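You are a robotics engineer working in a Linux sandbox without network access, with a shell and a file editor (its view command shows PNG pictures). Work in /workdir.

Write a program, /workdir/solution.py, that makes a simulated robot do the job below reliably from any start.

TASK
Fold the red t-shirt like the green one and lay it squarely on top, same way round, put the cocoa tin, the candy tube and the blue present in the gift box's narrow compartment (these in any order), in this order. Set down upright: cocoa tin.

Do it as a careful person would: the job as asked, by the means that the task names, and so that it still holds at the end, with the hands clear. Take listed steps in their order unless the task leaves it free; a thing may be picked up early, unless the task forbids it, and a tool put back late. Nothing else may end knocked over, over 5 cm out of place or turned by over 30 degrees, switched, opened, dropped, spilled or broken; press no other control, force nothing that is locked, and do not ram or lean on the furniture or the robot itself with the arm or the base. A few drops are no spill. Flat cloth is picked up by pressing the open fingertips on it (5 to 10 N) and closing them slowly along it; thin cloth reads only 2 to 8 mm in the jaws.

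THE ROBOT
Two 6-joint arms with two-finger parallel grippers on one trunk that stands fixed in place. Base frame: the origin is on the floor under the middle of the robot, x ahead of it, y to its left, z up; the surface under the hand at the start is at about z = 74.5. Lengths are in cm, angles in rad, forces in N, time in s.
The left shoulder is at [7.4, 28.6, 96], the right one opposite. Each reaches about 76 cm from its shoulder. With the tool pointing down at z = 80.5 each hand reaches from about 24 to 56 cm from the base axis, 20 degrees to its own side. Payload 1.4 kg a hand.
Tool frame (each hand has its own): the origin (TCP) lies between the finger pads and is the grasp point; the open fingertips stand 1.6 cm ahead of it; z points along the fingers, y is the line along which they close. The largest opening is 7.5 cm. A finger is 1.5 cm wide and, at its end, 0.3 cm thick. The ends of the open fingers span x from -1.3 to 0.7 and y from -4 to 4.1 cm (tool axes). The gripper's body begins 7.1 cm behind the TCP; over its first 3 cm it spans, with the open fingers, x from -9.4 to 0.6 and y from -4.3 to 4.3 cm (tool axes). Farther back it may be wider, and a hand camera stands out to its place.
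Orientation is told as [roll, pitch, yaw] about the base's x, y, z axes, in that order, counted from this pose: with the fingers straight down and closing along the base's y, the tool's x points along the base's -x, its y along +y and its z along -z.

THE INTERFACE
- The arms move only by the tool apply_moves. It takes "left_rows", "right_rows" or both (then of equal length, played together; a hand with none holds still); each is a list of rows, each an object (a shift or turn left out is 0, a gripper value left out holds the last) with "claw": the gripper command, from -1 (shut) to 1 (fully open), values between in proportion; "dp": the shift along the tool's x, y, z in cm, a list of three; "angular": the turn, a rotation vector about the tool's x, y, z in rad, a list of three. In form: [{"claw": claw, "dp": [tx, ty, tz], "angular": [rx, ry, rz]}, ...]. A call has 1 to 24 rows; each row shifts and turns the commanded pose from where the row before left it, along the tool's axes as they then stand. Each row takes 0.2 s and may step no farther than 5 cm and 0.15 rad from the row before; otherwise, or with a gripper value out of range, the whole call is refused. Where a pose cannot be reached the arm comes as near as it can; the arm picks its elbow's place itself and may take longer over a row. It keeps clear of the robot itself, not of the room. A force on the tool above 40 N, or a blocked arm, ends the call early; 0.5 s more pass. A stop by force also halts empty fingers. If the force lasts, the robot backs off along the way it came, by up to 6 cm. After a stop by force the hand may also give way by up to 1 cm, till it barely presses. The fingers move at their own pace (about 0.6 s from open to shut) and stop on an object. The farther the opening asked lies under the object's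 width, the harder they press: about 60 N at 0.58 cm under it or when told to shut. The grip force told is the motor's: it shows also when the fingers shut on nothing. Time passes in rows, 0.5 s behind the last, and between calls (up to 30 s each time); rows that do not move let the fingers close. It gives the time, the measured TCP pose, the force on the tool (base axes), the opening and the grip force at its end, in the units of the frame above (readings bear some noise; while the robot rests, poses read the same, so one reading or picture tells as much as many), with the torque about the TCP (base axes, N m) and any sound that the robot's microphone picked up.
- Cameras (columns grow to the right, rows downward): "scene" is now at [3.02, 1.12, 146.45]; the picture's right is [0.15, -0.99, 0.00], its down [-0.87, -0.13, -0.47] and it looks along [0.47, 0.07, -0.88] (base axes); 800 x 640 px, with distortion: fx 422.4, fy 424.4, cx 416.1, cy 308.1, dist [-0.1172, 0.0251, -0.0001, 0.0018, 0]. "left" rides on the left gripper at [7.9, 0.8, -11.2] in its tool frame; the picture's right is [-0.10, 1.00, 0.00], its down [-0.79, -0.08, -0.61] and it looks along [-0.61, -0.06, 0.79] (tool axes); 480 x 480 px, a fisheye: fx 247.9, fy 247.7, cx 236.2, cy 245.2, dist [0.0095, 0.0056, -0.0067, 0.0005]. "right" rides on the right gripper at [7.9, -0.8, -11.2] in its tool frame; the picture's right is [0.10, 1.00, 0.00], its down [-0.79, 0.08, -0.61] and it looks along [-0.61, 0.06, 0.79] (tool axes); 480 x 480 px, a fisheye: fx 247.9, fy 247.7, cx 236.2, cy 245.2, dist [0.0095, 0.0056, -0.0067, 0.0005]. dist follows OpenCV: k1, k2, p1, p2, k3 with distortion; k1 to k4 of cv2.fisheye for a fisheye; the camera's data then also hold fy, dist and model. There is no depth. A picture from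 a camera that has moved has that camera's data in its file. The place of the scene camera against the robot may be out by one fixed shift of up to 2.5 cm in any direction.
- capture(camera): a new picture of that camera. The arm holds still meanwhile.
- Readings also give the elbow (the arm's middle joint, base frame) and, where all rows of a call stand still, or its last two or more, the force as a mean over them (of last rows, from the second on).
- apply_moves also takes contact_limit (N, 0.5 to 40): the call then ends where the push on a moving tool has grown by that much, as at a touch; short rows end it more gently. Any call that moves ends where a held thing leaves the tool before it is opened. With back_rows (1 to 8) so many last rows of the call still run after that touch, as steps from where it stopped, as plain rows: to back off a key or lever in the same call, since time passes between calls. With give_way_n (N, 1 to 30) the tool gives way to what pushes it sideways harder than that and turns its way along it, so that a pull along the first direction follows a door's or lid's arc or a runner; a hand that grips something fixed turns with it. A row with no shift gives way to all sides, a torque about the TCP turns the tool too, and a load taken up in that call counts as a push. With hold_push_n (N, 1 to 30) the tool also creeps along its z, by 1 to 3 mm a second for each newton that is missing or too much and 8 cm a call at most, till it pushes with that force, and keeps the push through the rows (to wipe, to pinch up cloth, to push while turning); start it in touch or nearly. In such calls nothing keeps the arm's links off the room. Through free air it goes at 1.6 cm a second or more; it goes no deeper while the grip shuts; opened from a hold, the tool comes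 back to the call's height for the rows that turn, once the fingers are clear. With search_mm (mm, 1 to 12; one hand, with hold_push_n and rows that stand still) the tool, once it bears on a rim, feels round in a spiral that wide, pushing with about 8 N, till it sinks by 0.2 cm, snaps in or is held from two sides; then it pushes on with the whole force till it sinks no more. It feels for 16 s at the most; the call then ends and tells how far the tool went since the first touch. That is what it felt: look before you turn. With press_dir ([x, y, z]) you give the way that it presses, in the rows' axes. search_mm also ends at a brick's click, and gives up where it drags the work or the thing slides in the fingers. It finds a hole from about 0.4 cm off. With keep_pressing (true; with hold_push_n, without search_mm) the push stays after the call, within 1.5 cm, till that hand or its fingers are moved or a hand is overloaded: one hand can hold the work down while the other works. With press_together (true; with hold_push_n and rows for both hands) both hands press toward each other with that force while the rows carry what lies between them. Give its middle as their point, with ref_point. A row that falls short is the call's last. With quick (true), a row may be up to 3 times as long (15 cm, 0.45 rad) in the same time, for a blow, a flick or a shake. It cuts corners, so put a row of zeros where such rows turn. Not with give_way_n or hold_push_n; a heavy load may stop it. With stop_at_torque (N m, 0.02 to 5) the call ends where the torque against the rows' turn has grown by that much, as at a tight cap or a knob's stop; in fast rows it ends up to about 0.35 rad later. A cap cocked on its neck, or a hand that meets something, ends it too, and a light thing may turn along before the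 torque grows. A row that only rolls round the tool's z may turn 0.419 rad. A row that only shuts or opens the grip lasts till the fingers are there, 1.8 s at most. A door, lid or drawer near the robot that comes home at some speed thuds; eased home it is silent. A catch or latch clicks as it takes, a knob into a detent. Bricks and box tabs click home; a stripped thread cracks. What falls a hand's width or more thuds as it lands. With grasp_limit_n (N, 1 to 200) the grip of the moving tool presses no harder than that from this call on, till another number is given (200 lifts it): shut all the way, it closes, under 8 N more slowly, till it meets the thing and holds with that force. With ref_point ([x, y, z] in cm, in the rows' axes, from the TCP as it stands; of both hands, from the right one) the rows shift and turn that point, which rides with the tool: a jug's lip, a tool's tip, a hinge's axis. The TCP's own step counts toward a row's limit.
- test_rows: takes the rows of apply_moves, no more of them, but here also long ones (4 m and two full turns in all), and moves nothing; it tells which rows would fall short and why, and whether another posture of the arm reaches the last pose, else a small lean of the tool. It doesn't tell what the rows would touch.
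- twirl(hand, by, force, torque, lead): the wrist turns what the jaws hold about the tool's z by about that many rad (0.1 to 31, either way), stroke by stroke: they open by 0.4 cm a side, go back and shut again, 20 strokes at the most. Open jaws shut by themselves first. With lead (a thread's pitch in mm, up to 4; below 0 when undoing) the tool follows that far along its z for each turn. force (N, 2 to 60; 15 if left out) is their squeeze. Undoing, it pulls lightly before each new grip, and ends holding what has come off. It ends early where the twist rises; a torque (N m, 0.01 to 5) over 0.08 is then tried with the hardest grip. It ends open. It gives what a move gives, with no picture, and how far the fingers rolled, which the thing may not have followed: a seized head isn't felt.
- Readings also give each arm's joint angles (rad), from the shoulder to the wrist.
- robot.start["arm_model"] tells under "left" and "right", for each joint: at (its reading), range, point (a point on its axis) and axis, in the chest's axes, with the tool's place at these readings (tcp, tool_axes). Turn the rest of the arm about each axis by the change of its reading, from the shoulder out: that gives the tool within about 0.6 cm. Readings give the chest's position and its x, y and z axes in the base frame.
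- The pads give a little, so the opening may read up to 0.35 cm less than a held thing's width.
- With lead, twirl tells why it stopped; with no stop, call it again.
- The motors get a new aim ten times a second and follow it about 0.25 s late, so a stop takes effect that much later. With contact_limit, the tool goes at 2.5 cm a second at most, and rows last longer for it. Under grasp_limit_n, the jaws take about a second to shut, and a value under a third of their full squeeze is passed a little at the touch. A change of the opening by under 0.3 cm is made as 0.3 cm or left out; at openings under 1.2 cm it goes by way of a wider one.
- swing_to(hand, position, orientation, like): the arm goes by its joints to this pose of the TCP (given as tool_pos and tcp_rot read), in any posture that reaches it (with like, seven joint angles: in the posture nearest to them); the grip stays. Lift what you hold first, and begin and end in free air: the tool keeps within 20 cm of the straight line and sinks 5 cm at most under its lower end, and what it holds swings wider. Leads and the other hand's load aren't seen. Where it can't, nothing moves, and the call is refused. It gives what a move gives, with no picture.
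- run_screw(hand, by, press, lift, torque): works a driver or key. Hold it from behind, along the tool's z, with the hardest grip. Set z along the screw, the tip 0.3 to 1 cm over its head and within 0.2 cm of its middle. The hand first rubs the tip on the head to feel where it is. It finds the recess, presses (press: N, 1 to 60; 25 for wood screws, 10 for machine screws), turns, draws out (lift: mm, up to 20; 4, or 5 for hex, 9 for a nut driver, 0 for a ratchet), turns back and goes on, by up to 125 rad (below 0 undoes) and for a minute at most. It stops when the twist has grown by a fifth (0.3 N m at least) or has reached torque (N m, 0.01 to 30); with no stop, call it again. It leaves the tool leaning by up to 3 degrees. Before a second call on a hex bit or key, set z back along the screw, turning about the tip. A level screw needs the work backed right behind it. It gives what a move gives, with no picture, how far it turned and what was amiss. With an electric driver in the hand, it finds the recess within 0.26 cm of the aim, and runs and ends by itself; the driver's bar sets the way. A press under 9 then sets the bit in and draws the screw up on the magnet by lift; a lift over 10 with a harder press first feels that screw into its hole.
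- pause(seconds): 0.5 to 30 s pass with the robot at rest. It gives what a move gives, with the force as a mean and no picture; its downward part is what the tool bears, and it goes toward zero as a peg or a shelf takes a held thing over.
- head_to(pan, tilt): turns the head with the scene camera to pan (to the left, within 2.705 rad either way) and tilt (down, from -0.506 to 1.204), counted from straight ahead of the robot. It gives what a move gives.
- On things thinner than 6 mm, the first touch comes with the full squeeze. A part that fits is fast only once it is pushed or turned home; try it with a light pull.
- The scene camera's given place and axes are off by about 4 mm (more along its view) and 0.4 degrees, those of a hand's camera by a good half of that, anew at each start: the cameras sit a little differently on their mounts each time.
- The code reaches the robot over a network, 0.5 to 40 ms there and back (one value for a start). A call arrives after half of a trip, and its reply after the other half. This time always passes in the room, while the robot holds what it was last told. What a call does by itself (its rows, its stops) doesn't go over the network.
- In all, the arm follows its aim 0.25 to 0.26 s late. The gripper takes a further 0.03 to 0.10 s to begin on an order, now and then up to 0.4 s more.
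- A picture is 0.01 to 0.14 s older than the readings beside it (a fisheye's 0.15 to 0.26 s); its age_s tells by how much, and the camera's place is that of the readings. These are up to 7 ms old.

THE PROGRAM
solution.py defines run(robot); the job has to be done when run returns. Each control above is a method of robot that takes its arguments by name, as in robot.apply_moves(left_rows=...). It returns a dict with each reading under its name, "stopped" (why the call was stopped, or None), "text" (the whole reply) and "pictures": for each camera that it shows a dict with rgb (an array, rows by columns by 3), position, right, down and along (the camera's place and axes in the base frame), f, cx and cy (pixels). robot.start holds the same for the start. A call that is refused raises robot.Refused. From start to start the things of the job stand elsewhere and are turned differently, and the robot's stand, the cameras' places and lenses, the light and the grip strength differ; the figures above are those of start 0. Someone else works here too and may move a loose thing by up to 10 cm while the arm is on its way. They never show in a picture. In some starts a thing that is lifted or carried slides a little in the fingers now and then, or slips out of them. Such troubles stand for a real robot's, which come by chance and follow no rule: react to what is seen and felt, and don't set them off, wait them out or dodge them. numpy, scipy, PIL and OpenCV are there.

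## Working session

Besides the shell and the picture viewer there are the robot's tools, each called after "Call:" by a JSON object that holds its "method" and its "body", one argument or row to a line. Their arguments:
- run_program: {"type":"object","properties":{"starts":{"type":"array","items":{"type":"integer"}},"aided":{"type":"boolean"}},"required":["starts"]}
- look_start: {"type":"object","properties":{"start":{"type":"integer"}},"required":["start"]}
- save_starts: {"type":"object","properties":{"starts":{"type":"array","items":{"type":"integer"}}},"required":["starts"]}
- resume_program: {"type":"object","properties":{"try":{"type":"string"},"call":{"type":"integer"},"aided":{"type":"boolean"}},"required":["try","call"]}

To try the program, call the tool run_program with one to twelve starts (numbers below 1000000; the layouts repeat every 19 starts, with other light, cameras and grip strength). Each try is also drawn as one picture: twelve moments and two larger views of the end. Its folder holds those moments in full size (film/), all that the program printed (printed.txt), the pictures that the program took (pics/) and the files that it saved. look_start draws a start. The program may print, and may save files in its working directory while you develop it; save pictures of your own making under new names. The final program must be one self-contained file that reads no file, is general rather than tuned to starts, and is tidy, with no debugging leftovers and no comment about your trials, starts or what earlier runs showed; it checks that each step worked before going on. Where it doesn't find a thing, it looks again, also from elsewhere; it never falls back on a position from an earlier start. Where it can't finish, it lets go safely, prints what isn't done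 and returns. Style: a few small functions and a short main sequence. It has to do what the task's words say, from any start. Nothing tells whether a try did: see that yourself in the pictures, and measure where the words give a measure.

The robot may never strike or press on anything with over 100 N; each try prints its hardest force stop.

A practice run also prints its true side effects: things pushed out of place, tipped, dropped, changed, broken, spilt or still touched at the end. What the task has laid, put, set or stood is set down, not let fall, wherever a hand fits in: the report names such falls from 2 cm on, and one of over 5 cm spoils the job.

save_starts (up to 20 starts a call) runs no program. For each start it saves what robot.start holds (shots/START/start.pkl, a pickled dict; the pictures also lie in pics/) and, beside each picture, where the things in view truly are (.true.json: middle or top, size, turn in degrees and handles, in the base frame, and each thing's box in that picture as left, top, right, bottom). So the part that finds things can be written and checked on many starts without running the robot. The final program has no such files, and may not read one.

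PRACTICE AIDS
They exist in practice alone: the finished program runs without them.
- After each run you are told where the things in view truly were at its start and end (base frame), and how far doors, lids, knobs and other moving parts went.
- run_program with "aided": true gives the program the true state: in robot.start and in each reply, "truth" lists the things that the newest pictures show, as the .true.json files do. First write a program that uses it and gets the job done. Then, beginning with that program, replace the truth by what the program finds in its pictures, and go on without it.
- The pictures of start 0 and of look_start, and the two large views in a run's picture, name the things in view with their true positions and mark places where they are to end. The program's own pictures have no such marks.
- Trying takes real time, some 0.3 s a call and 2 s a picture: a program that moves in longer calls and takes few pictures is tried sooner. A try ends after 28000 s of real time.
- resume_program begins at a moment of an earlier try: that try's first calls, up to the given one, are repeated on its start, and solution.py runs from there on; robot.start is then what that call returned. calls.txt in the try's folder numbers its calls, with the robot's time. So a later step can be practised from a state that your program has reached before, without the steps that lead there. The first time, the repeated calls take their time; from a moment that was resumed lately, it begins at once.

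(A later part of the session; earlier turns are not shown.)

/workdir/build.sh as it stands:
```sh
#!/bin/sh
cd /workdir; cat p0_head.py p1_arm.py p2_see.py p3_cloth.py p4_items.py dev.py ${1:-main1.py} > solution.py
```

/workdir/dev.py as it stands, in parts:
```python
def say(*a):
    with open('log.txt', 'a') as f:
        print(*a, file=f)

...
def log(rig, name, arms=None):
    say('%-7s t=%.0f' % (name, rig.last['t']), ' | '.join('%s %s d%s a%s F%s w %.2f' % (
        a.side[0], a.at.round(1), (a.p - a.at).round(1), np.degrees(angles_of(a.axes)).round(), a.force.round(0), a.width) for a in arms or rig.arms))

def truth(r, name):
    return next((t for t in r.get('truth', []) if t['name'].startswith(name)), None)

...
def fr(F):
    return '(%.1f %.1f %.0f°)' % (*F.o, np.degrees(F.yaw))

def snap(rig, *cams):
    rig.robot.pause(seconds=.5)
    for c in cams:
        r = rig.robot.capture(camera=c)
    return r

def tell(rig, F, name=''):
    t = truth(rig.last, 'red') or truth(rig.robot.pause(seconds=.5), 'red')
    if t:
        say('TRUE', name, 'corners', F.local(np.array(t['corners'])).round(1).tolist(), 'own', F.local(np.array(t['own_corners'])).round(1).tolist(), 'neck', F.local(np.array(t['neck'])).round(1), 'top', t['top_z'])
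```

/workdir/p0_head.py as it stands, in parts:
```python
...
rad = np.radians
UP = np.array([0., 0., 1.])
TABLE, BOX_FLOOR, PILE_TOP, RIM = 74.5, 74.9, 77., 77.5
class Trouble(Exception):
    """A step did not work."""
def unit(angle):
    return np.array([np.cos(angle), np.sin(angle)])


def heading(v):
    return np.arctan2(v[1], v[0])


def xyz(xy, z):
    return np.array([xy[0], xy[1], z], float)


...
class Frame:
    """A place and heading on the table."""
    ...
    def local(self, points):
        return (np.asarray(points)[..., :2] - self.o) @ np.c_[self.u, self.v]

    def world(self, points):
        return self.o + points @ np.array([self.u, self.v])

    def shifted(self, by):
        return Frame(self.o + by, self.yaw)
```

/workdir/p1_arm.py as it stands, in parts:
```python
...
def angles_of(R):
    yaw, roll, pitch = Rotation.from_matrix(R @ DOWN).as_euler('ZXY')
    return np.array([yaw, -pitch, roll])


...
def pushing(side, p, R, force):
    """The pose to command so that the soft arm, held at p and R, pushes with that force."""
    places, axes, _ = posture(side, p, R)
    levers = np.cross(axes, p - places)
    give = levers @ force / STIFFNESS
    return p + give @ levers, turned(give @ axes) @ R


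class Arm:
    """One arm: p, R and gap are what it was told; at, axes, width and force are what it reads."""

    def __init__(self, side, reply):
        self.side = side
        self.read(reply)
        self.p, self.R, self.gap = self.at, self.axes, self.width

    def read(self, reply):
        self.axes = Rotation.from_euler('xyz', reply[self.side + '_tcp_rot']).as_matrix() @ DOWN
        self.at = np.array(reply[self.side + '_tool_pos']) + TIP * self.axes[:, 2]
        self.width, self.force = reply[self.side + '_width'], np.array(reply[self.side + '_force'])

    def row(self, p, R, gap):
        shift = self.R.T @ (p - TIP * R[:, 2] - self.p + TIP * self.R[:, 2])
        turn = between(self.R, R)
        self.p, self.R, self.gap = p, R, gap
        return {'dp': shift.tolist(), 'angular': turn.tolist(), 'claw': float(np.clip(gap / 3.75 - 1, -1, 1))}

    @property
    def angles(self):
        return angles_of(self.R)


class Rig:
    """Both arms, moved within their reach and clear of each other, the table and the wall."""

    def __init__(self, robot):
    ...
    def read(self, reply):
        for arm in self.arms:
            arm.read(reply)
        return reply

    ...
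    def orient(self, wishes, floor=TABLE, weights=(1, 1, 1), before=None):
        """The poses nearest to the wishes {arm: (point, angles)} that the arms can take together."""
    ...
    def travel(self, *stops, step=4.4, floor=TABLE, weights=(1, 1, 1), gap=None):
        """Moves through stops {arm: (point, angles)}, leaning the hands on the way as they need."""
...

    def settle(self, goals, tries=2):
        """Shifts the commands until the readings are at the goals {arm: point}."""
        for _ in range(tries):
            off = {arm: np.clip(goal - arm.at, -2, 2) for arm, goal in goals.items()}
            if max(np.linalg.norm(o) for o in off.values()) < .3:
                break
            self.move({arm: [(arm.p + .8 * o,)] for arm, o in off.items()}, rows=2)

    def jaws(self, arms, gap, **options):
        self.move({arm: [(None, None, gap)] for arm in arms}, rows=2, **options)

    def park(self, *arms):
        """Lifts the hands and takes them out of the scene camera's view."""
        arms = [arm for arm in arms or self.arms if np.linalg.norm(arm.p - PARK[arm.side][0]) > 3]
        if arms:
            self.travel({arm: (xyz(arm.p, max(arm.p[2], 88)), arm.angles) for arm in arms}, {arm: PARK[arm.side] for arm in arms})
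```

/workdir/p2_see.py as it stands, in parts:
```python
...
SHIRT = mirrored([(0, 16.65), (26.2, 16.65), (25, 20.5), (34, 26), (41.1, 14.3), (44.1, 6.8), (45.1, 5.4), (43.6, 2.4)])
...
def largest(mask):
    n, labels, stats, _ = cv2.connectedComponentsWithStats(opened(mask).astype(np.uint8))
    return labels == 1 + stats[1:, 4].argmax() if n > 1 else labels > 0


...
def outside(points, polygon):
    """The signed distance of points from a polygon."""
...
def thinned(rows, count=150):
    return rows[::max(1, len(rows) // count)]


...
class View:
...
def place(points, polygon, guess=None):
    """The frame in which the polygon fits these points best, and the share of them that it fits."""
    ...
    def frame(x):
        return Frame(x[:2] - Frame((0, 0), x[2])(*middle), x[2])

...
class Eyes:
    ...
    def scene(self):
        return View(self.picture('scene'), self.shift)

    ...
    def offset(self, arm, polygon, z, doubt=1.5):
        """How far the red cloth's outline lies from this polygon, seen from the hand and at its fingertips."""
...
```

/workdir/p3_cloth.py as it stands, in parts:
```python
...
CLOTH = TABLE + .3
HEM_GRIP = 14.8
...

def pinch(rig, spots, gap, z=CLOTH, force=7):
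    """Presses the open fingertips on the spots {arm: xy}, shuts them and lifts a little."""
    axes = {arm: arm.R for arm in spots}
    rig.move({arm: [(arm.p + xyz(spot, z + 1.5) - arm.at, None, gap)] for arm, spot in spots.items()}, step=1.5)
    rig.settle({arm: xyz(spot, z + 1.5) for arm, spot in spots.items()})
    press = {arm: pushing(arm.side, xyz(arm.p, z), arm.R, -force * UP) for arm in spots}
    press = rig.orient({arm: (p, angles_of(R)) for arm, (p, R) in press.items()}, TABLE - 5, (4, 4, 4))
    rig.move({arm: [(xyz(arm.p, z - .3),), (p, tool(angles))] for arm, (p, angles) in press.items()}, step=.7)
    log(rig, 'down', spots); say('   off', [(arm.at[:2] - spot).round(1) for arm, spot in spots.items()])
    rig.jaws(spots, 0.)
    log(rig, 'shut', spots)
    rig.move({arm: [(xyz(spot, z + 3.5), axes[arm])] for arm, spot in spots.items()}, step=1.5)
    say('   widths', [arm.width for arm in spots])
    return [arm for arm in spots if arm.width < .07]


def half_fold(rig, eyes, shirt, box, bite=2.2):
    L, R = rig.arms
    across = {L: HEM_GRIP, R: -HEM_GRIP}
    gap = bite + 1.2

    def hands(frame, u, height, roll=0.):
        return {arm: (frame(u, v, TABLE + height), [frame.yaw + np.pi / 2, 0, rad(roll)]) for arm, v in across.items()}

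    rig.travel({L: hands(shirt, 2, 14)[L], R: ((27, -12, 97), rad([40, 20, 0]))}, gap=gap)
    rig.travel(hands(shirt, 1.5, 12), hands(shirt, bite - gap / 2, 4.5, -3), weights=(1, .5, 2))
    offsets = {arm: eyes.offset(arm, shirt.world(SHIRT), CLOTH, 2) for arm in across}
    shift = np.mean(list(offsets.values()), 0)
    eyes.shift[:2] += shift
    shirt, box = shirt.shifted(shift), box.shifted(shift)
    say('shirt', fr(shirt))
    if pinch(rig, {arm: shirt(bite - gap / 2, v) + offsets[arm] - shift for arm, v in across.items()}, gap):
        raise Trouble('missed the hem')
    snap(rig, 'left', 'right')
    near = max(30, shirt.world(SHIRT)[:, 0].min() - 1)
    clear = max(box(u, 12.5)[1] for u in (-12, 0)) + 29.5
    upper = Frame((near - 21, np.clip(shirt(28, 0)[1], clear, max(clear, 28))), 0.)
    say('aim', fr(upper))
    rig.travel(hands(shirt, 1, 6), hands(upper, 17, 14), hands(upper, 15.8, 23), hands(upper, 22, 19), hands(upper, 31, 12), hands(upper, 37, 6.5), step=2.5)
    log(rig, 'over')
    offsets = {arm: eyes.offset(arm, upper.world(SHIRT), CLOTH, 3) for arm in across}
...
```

View /workdir/v/a.png

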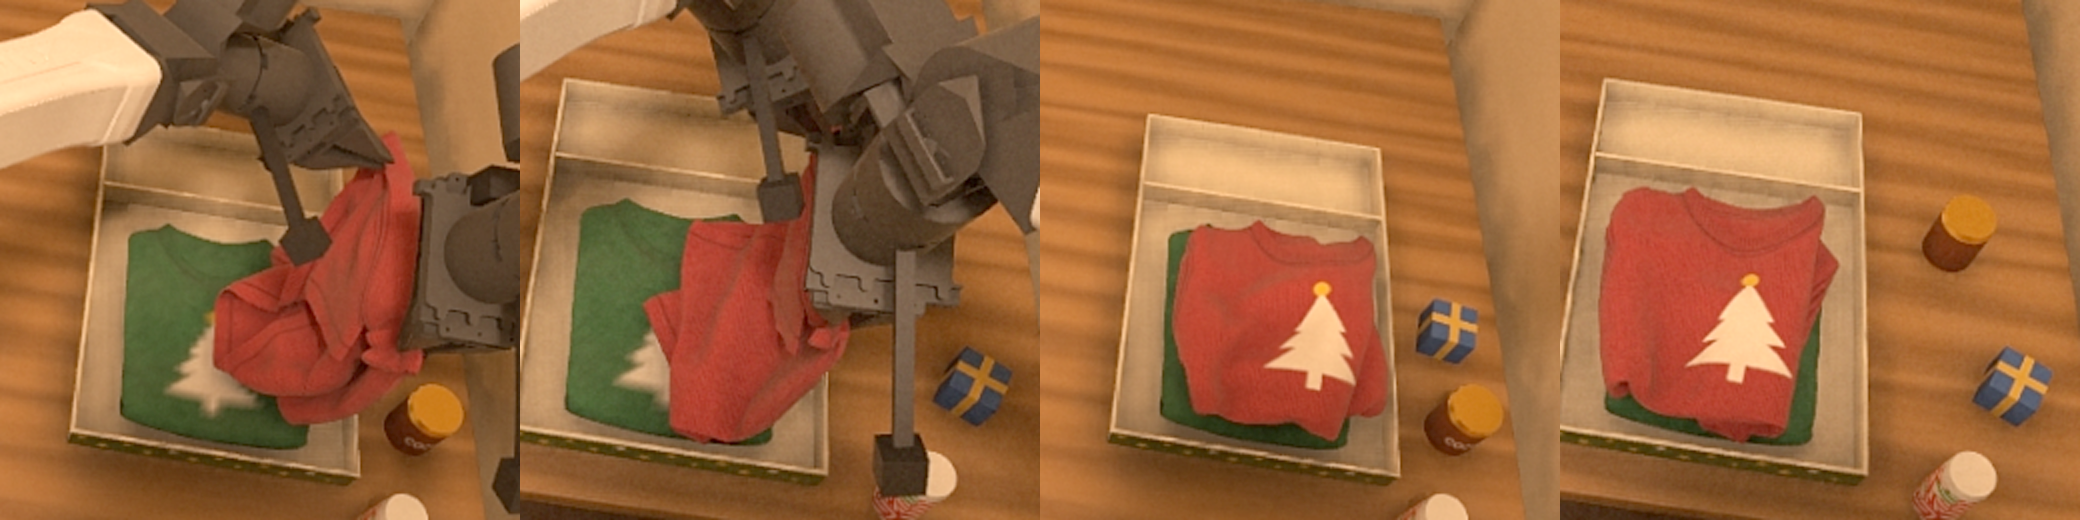

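```bash
cd /workdir && python - <<'E'
s=open('p1_arm.py').read()
old=s[s.index("    def settle(self"):s.index("    def jaws(self")]
new='''    def shift(self, shifts, step=1.5, floor=TABLE - 5, gap=None):
        """Shifts the commands by {arm: vector}, leaning the hands no more than they must."""
        self.travel({arm: (arm.p + by, arm.angles) for arm, by in shifts.items()}, step=step, floor=floor, weights=(3, 3, 3), gap=gap)

    def settle(self, goals, tries=2):
        """Shifts the commands until the readings are at the goals {arm: point}."""
        for _ in range(tries):
            off = {arm: .8 * np.clip(goal - arm.at, -2, 2) for arm, goal in goals.items()}
            if max(np.linalg.norm(o) for o in off.values()) < .25:
                break
            self.shift(off, step=.8)

'''
s=s.replace(old,new)
s=s.replace('''    @property
    def angles(self):
        return angles_of(self.R)
''','''    @property
    def angles(self):
        return angles_of(self.R)

    def drop(self, gap):
        """How far the lowest corner of the fingertips lies below the point between them."""
        return max(1.3 * self.R[2, 0], -.7 * self.R[2, 0]) + (gap / 2 + .3) * abs(self.R[2, 1])
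''')
open('p1_arm.py','w').write(s)

s=open('p3_cloth.py').read()
head=s[:s.index("def pinch(")]
body='''def pinch(rig, spots, gap, z=CLOTH, force=7):
    """Presses the open fingertips on the spots {arm: xy}, shuts them and lifts a little."""
    above = {arm: xyz(spot, z + 1.2 + arm.drop(gap)) for arm, spot in spots.items()}
    rig.shift({arm: above[arm] - arm.at for arm in spots}, gap=gap)
    rig.settle(above)
    free = {arm: (arm.p + 2 * UP, arm.angles) for arm in spots}
    press = {arm: pushing(arm.side, xyz(arm.p, z), arm.R, -force * UP) for arm in spots}
    rig.travel({arm: (xyz(arm.p, z - .3), arm.angles) for arm in spots},
               {arm: (p, angles_of(R)) for arm, (p, R) in press.items()}, step=.7, floor=TABLE - 5, weights=(4, 4, 4))
    log(rig, 'down', spots); say('   off', [(arm.at[:2] - spot).round(1) for arm, spot in spots.items()])
    rig.jaws(spots, 0.)
    log(rig, 'shut', spots)
    rig.travel(free, step=1.5, floor=TABLE - 5, weights=(3, 3, 3))
    say('   widths', [arm.width for arm in spots])


def half_fold(rig, eyes, shirt, box, bite=2.2):
    L, R = rig.arms
    across = {L: HEM_GRIP, R: -HEM_GRIP}
    gap = bite + 1.2

    def hands(frame, u, height, roll=0.):
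        return {arm: (frame(u, v, TABLE + height), [frame.yaw + np.pi / 2, 0, rad(roll)]) for arm, v in across.items()}

    rig.travel({L: hands(shirt, 2, 14)[L], R: ((27, -12, 97), rad([40, 20, 0]))}, gap=gap)
    rig.travel(hands(shirt, 1.5, 12), hands(shirt, bite - gap / 2, 4.5, -3), weights=(1, .5, 2))
    offsets = {arm: eyes.offset(arm, shirt.world(SHIRT), CLOTH, 2) for arm in across}
    shift = np.mean(list(offsets.values()), 0)
    eyes.shift[:2] += shift
    shirt, box = shirt.shifted(shift), box.shifted(shift)
    say('shirt', fr(shirt))
    pinch(rig, {arm: shirt(bite - gap / 2, v) + offsets[arm] - shift for arm, v in across.items()}, gap)
    if min(L.width, R.width) < .07:
        raise Trouble('missed the hem')
    near = max(30, shirt.world(SHIRT)[:, 0].min() - 1)
    clear = max(box(u, 12.5)[1] for u in (-12, 0)) + 28.5
    upper = Frame((near - 21.3, np.clip(shirt(28, 0)[1], clear, max(clear, 28))), 0.)
    say('aim', fr(upper))
    rig.travel(hands(shirt, 1, 6), hands(upper, 17, 14), hands(upper, 15.8, 25), hands(upper, 22, 21), hands(upper, 32, 14), step=2.5)
    log(rig, 'over'); tell(rig, upper, 'over')
    offsets = {arm: eyes.offset(arm, upper.world(SHIRT), CLOTH, 3) for arm in across}
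    left, right = (upper(34, v) + offsets[arm] for arm, v in across.items())
    yaw = heading(left - right) - np.pi / 2
    upper = Frame((left + right) / 2 - 34 * unit(yaw), yaw)
    say('upper', fr(upper)); tell(rig, upper, 'upper')
    end = hands(upper, 42.3 - bite * .6, 2.2, 10)
    rig.travel(hands(upper, 37, 12), hands(upper, 40, 6.5), end, step=1.5)
    rig.settle({arm: p for arm, (p, _) in end.items()})
    log(rig, 'there'); tell(rig, upper, 'there')
    rig.jaws(across, 2.2)
    rig.shift({arm: xyz(upper.u, TABLE + 1.2 + arm.drop(2.2) - arm.at[2]) for arm in across}, step=1.)
    rig.shift({arm: xyz(3 * upper.u, .3) for arm in across}, step=1.)
    log(rig, 'wiped')
    rig.park()
    return upper, shift


def find_upper(eyes, guess, z=CLOTH):
    view = eyes.scene()
    cloth = largest(view.red)
    points = view.outline(cloth, CLOTH, view.wood)
    u, v = guess.local(points).T
    upper, share = place(points[(u > 27) & (np.abs(outside(guess.local(points), SHIRT)) < 3)], SHIRT, guess)
    outline = view.outline(cloth, z)
    say('found upper', fr(upper), round(share, 2))
    tell(eyes.rig, upper)
    return upper, outline


def side_fold(rig, eyes, upper, outline, bite=2.4):
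    L = rig.L
    gap = bite + 1.2
    cuff = Frame(upper(30.5, -23.85), upper.yaw - rad(30))
    spot = cuff(0, bite - gap / 2)

    def hand(u, v, height, yaw, roll):
        return {L: (upper(u, v, TABLE + height), [upper.yaw + rad(yaw), 0, rad(roll)])}

    rig.travel({L: (xyz(spot, 88), [cuff.yaw, 0, 0])}, {L: (xyz(spot, TABLE + 4.5), [cuff.yaw, 0, rad(3)])}, gap=gap, weights=(1, .5, 2))
    pinch(rig, {L: spot + eyes.offset(L, thinned(outline), CLOTH)}, gap)
    if L.width < .07:
        raise Trouble('missed the sleeve')
    rig.travel(hand(31, -21, 6, -15, 10), hand(31.5, -16, 11, 0, 5), hand(32, -8.5, 13.5, 0, 0), hand(32, -.5, 10, 5, -15), hand(32, 4, 3, 15, -35), step=2)
    rig.settle({L: upper(32, 4, TABLE + 3)})
    log(rig, 'there', [L])
    rig.jaws([L], 2.5)
    rig.shift({L: xyz(upper.v * 3, .3)})
    rig.park()


def lay(rig, eyes, upper, outline, pile):
    L, R = rig.arms
    u, v = upper.local(outline).T
    near = np.median(u[(u < u.min() + 2.5) & (np.abs(v) < 7)])
    side = (v < -4) & (u > near + 2) & (u < 39)
    slope, start = np.polyfit(u[side], v[side], 1)
    edge = Frame(upper(near, start + slope * near), upper.yaw + np.arctan(slope))
    length = 44.2 - near
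    say('near %.1f edge v %.1f..%.1f' % (near, start + slope * near, start + slope * 42))
    along = {L: 38.4 - near, R: 1.8}
    tilt = {L: rad(-4), R: rad(25)}

    def hands(frame, u, v, z, roll=0.):
        return {arm: (frame(u + a, v, z), [frame.yaw, tilt[arm], rad(roll)]) for arm, a in along.items()}

    def over(v, height, roll=0.):
        return hands(pile, -length / 2 + .2, v, PILE_TOP + height, roll)

    hover = rig.orient(hands(edge, 0, .3, TABLE + 6, 5), weights=(1.4, 1, 2.2))
    rig.travel({L: (hover[L][0] + 6 * UP, hover[L][1]), R: ((28, -8, 92), rad([10, 20, 0]))}, gap=6.)
    rig.travel({L: hover[L], R: (hover[R][0] - xyz(edge.u + 4 * edge.v, -2), hover[R][1])}, hover)
    spots = {arm: edge(a, .3) + eyes.offset(arm, thinned(outline), TABLE + 1.5) for arm, a in along.items()}
    pinch(rig, spots, 6., TABLE + .5)
    if min(L.width, R.width) < .07:
        raise Trouble('missed the edge')
    free = dict(weights=(1, 1, .5))
    rig.travel(hands(edge, 0, 1, 90), hands(edge, 0, -6, 106), over(2, 33), step=2.5, **free)
    back = [(-3, 14.5, -10), (2, 10.5, -20), (5, 6, -30), (5.5, 3, -30)]
    paths = [[(-2.5, 33), (-3.5, 30), (-9, 17)], [(2, 33), (1, 31), (-6, 24), (-10, 19), (-9, 16.5)], [(2, 33), (0, 31), (-8, 24), (-12, 19), (-11, 16.5)],
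             [(-2.5, 33), (-3.5, 30), (-9, 17)]]
    for k, path in enumerate(paths):
        if k:
            rig.travel(over(1, 14), over(-2, 24), step=3, floor=RIM, **free)
        rig.travel(over(*path[0]), step=2.5, **free)
        rig.read(rig.robot.pause(seconds=1))
        rig.travel(*(over(*p) for p in path[1:]), step=1.5, floor=RIM, **free)
        log(rig, 'hinge'); snap(rig, 'scene')
        rig.travel(*(over(*p) for p in back), step=1.5, floor=RIM)
        rig.settle({arm: p for arm, (p, _) in over(*back[-1]).items()})
        log(rig, 'laid'); snap(rig, 'scene', 'right'); rig.read(rig.robot.pause(seconds=.5)); tell(rig, pile, 'LAID%d' % k)
    rig.jaws(along, 3.)
    rig.travel(*({arm: (arm.p + xyz(pile.v * v, z), arm.angles) for arm in along} for v, z in ((2.5, 1.5), (3, 6))), step=1.5, floor=RIM)
    rig.park()
'''
open('p3_cloth.py','w').write(head+body)
s=open('dev.py').read()
s=s.replace("    t = truth(rig.last, 'red') or truth(rig.robot.pause(seconds=.5), 'red')","    t = truth(rig.last, 'red') or truth(rig.robot.pause(seconds=.5), 'red')")
open('dev.py','w').write(s)
E
./build.sh && (python fake.py 0 1 3  > /tmp/a.txt & python fake.py 10 16 > /tmp/b.txt; wait; cat /tmp/a.txt /tmp/b.txt)
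```

```text
0
   t=110
   shift:252 1.6 platR row 1 [47. 19. 78.] [32. 19. 78.]
   pinch:473 1.6 platR row 0 [47. 19. 76.] [32. 19. 77.]
1
   t=116
   shift:252 1.6 platR row 1 [47. 19. 78.] [32. 19. 78.]
   pinch:473 1.6 platR row 0 [47. 19. 76.] [32. 19. 77.]
3
   t=120
   lay:591 2.3 arms  row 23 [ 47. -19.  96.] [ 32. -19.  97.]
   lay:591 1.8 arms  row 0 [ 47. -19.  96.] [ 32. -19.  96.]
10
   t=108
16
   t=130
   lay:589 2.7 arms  row 9 [ 53. -24. 110.] [ 38. -20. 110.]
   lay:591 2.5 arms  row 7 [ 53. -25. 107.] [ 38. -21. 107.]
   lay:593 1.2 arms  row 1 [ 52. -29.  94.] [ 37. -26.  94.]
   lay:588 2.0 arms  row 15 [ 53. -23. 100.] [ 38. -20. 100.]
   lay:591 1.5 arms  row 23 [ 51. -30.  94.] [ 37. -27.  94.]
   lay:591 2.1 arms  row 0 [ 51. -30.  94.] [ 37. -27.  94.]
   lay:593 1.2 arms  row 1 [ 52. -29.  93.] [ 37. -26.  93.]
   lay:588 2.0 arms  row 15 [ 53. -23. 100.] [ 38. -20. 100.]
   lay:593 3.2 arms  row 6 [ 53. -25.  92.] [ 38. -21.  92.]
   lay:588 2.0 arms  row 15 [ 53. -23. 100.] [ 38. -20. 100.]
   lay:589 2.8 arms  row 9 [ 53. -24. 109.] [ 38. -20. 109.]
   lay:591 2.5 arms  row 7 [ 53. -25. 107.] [ 38. -21. 107.]
   lay:593 1.2 arms  row 1 [ 52. -29.  94.] [ 37. -26.  94.]
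   park:269 1.2 arms  row 3 [52. -6. 89.] [ 39. -12.  91.]
```

Call:
{"method": "run_program", "body": {
  "starts": [0,1,3,4,7,12],
  "aided": true
}}

```text
start 0: the program ran to its end; ended at 189 s after 114 calls; force stops 0; side effects: none; picture: runs/017_start0/film.png
truly, at the start (base frame, cm): red t-shirt middle [45.0, 32.1, 74.7], its own corners (two of the hem, then the upper outer ends) [[21.6, 15.8, 74.7], [22.1, 49.1, 74.7], [56.9, 57.1, 74.8], [56.1, 6.7, 74.8]], the middle of its top edge [65.3, 31.8, 74.7], 100% lying open; cocoa tin middle [37.2, -37.6, 77.5], turned -13.0 degrees; gift box's narrow compartment top [61.1, -13.6, 74.9], turned -89.0 degrees; candy tube middle [28.7, -40.2, 78.2], turned 169.0 degrees; blue present middle [52.3, -39.6, 76.3], turned -17.0 degrees; folded green t-shirt middle [42.9, -13.9, 75.9], turned -89.0 degrees; flat gift box middle [47.8, -13.8, 76.0], turned -89.0 degrees
truly, at the end (base frame, cm): red t-shirt middle [41.4, -13.0, 78.5], its own corners (two of the hem, then the upper outer ends) [[51.1, -6.5, 77.3], [54.0, -16.6, 77.1], [41.2, -12.6, 77.1], [40.8, -11.5, 77.1]], the middle of its top edge [51.5, -12.1, 78.2], 29% lying open; cocoa tin middle [37.2, -37.6, 77.5], turned -13.0 degrees; gift box's narrow compartment top [61.1, -13.5, 74.9], turned -89.0 degrees; candy tube middle [28.7, -40.2, 78.2], turned 169.0 degrees; blue present middle [52.3, -39.6, 76.3], turned -17.0 degrees; folded green t-shirt middle [42.9, -13.9, 75.9], turned -89.0 degrees

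start 1: the program ran to its end; ended at 97 s after 63 calls; force stops 0; side effects: eve tee is still touched; picture: runs/017_start1/film.png
truly, at the start (base frame, cm): red t-shirt middle [48.6, 35.6, 74.7], its own corners (two of the hem, then the upper outer ends) [[23.9, 21.3, 74.7], [27.2, 54.5, 74.7], [62.5, 59.6, 74.8], [57.6, 9.4, 74.8]], the middle of its top edge [68.8, 33.7, 74.7], 100% lying open; cocoa tin middle [33.6, -35.4, 77.5], turned -82.0 degrees; gift box's narrow compartment top [59.4, -17.8, 74.9], turned -92.0 degrees; candy tube middle [23.4, -30.9, 78.2], turned -173.0 degrees; blue present middle [43.1, -35.5, 76.3], turned 79.0 degrees; folded green t-shirt middle [41.3, -17.3, 75.9], turned -92.0 degrees; flat gift box middle [46.2, -17.4, 76.0], turned -92.0 degrees
truly, at the end (base frame, cm): red t-shirt middle [41.8, 32.5, 75.4], its own corners (two of the hem, then the upper outer ends) [[54.0, 25.4, 75.7], [51.1, 45.0, 76.4], [41.2, 54.3, 74.7], [44.6, 33.7, 77.1]], the middle of its top edge [52.2, 30.2, 74.7], 42% lying open; cocoa tin middle [33.6, -35.4, 77.5], turned -82.0 degrees; gift box's narrow compartment top [59.4, -17.8, 74.9], turned -92.0 degrees; candy tube middle [23.4, -30.9, 78.2], turned -173.0 degrees; blue present middle [43.1, -35.5, 76.3], turned 79.0 degrees; folded green t-shirt middle [41.3, -17.3, 75.9], turned -92.0 degrees; flat gift box middle [46.2, -17.4, 76.0], turned -92.0 degrees

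start 3: the program ran to its end; ended at 68 s after 42 calls; force stops 0; side effects: none; picture: runs/017_start3/film.png
truly, at the start (base frame, cm): red t-shirt middle [54.9, 36.4, 74.7], its own corners (two of the hem, then the upper outer ends) [[33.8, 17.2, 74.7], [30.0, 50.3, 74.7], [63.5, 62.7, 74.8], [69.2, 12.6, 74.8]], the middle of its top edge [75.1, 38.7, 74.7], 100% lying open; cocoa tin middle [51.3, -30.1, 77.5], turned 14.0 degrees; gift box's narrow compartment top [59.5, -9.4, 74.9], turned -91.0 degrees; candy tube middle [27.5, -27.6, 78.2], turned -157.0 degrees; blue present middle [37.7, -34.1, 76.3], turned -26.0 degrees; folded green t-shirt middle [41.4, -9.1, 75.9], turned -91.0 degrees; flat gift box middle [46.3, -9.2, 76.0], turned -91.0 degrees
truly, at the end (base frame, cm): red t-shirt middle [42.2, 32.3, 75.0], its own corners (two of the hem, then the upper outer ends) [[56.2, 17.3, 75.7], [53.2, 47.2, 75.7], [41.2, 57.5, 74.7], [45.0, 8.5, 74.6]], the middle of its top edge [51.9, 33.1, 74.7], 62% lying open; cocoa tin middle [51.3, -30.1, 77.5], turned 14.0 degrees; gift box's narrow compartment top [59.5, -9.4, 74.9], turned -91.0 degrees; candy tube middle [27.5, -27.6, 78.2], turned -157.0 degrees; blue present middle [37.7, -34.1, 76.3], turned -26.0 degrees; flat gift box middle [46.3, -9.2, 76.0], turned -91.0 degrees; folded green t-shirt middle [41.4, -9.1, 75.9], turned -91.0 degrees

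start 4: the program ran to its end; ended at 200 s after 118 calls; force stops 0; side effects: none; picture: runs/017_start4/film.png
truly, at the start (base frame, cm): red t-shirt middle [50.6, 29.2, 74.7], its own corners (two of the hem, then the upper outer ends) [[24.0, 18.9, 74.7], [32.3, 51.1, 74.7], [68.0, 50.8, 74.8], [55.4, 2.0, 74.8]], the middle of its top edge [70.2, 24.2, 74.7], 100% lying open; cocoa tin middle [32.0, -35.2, 77.5], turned -40.0 degrees; gift box's narrow compartment top [57.0, -12.5, 74.9], turned -83.0 degrees; candy tube middle [55.7, -35.7, 78.2], turned 23.0 degrees; blue present middle [40.7, -33.5, 76.3], turned 26.0 degrees; folded green t-shirt middle [39.0, -14.7, 75.9], turned -84.0 degrees; flat gift box middle [43.9, -14.0, 76.0], turned -83.0 degrees
truly, at the end (base frame, cm): red t-shirt middle [37.4, -14.5, 78.6], its own corners (two of the hem, then the upper outer ends) [[47.2, -6.4, 78.2], [51.0, -19.3, 77.2], [38.4, -17.6, 77.1], [40.2, -10.1, 77.1]], the middle of its top edge [46.1, -14.6, 77.6], 29% lying open; cocoa tin middle [32.0, -35.2, 77.5], turned -40.0 degrees; gift box's narrow compartment top [57.0, -12.5, 74.9], turned -83.0 degrees; candy tube middle [55.7, -35.7, 78.2], turned 23.0 degrees; blue present middle [40.7, -33.5, 76.3], turned 26.0 degrees; folded green t-shirt middle [39.0, -14.7, 75.9], turned -84.0 degrees; flat gift box middle [43.9, -14.0, 76.0], turned -83.0 degrees

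start 7: the program ran to its end; ended at 206 s after 116 calls; force stops 0; side effects: none; picture: runs/017_start7/film.png
truly, at the start (base frame, cm): red t-shirt middle [47.9, 31.0, 74.7], its own corners (two of the hem, then the upper outer ends) [[22.7, 17.7, 74.7], [27.2, 50.7, 74.7], [62.7, 54.5, 74.8], [55.9, 4.5, 74.8]], the middle of its top edge [68.0, 28.3, 74.7], 100% lying open; cocoa tin middle [24.0, -39.3, 77.5], turned 88.0 degrees; gift box's narrow compartment top [54.0, -17.9, 74.9], turned -87.0 degrees; candy tube middle [39.7, -40.9, 78.2], turned 132.0 degrees; blue present middle [48.9, -38.9, 76.3], turned -140.0 degrees; folded green t-shirt middle [35.8, -19.1, 75.9], turned -87.0 degrees; flat gift box middle [40.7, -18.7, 76.0], turned -87.0 degrees
truly, at the end (base frame, cm): red t-shirt middle [35.4, -20.2, 78.3], its own corners (two of the hem, then the upper outer ends) [[44.6, -13.6, 77.1], [48.0, -25.9, 76.3], [36.1, -21.8, 77.1], [36.2, -16.0, 77.1]], the middle of its top edge [44.3, -19.1, 77.6], 30% lying open; cocoa tin middle [24.0, -39.3, 77.5], turned 88.0 degrees; gift box's narrow compartment top [54.0, -17.9, 74.9], turned -87.0 degrees; candy tube middle [39.7, -40.9, 78.2], turned 132.0 degrees; blue present middle [48.9, -38.9, 76.3], turned -140.0 degrees; folded green t-shirt middle [35.8, -19.0, 75.9], turned -87.0 degrees; flat gift box middle [40.7, -18.7, 76.0], turned -87.0 degrees

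start 12: the program ran to its end; ended at 180 s after 117 calls; force stops 0; side effects: none; picture: runs/017_start12/film.png
truly, at the start (base frame, cm): red t-shirt middle [57.6, 34.0, 74.7], its own corners (two of the hem, then the upper outer ends) [[33.2, 19.3, 74.7], [35.8, 52.5, 74.7], [71.0, 58.3, 74.8], [67.1, 8.0, 74.8]], the middle of its top edge [77.8, 32.5, 74.7], 100% lying open; cocoa tin middle [33.1, -38.5, 77.5], turned 88.0 degrees; gift box's narrow compartment top [66.2, -15.6, 74.9], turned -79.0 degrees; candy tube middle [39.5, -41.2, 78.2], turned 111.0 degrees; blue present middle [53.7, -40.6, 76.3], turned 122.0 degrees; folded green t-shirt middle [48.4, -19.1, 75.9], turned -79.0 degrees; flat gift box middle [53.2, -18.1, 76.0], turned -79.0 degrees
truly, at the end (base frame, cm): red t-shirt middle [46.3, -18.3, 78.2], its own corners (two of the hem, then the upper outer ends) [[53.2, -7.9, 78.7], [61.9, -21.0, 76.0], [46.5, -18.9, 77.1], [41.1, -15.7, 77.1]], the middle of its top edge [55.5, -15.8, 77.6], 33% lying open; cocoa tin middle [33.1, -38.5, 77.5], turned 88.0 degrees; gift box's narrow compartment top [66.1, -15.3, 74.9], turned -79.0 degrees; candy tube middle [39.5, -41.2, 78.2], turned 111.0 degrees; blue present middle [53.7, -40.6, 76.3], turned 122.0 degrees; folded green t-shirt middle [48.4, -18.9, 75.9], turned -79.0 degrees
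```

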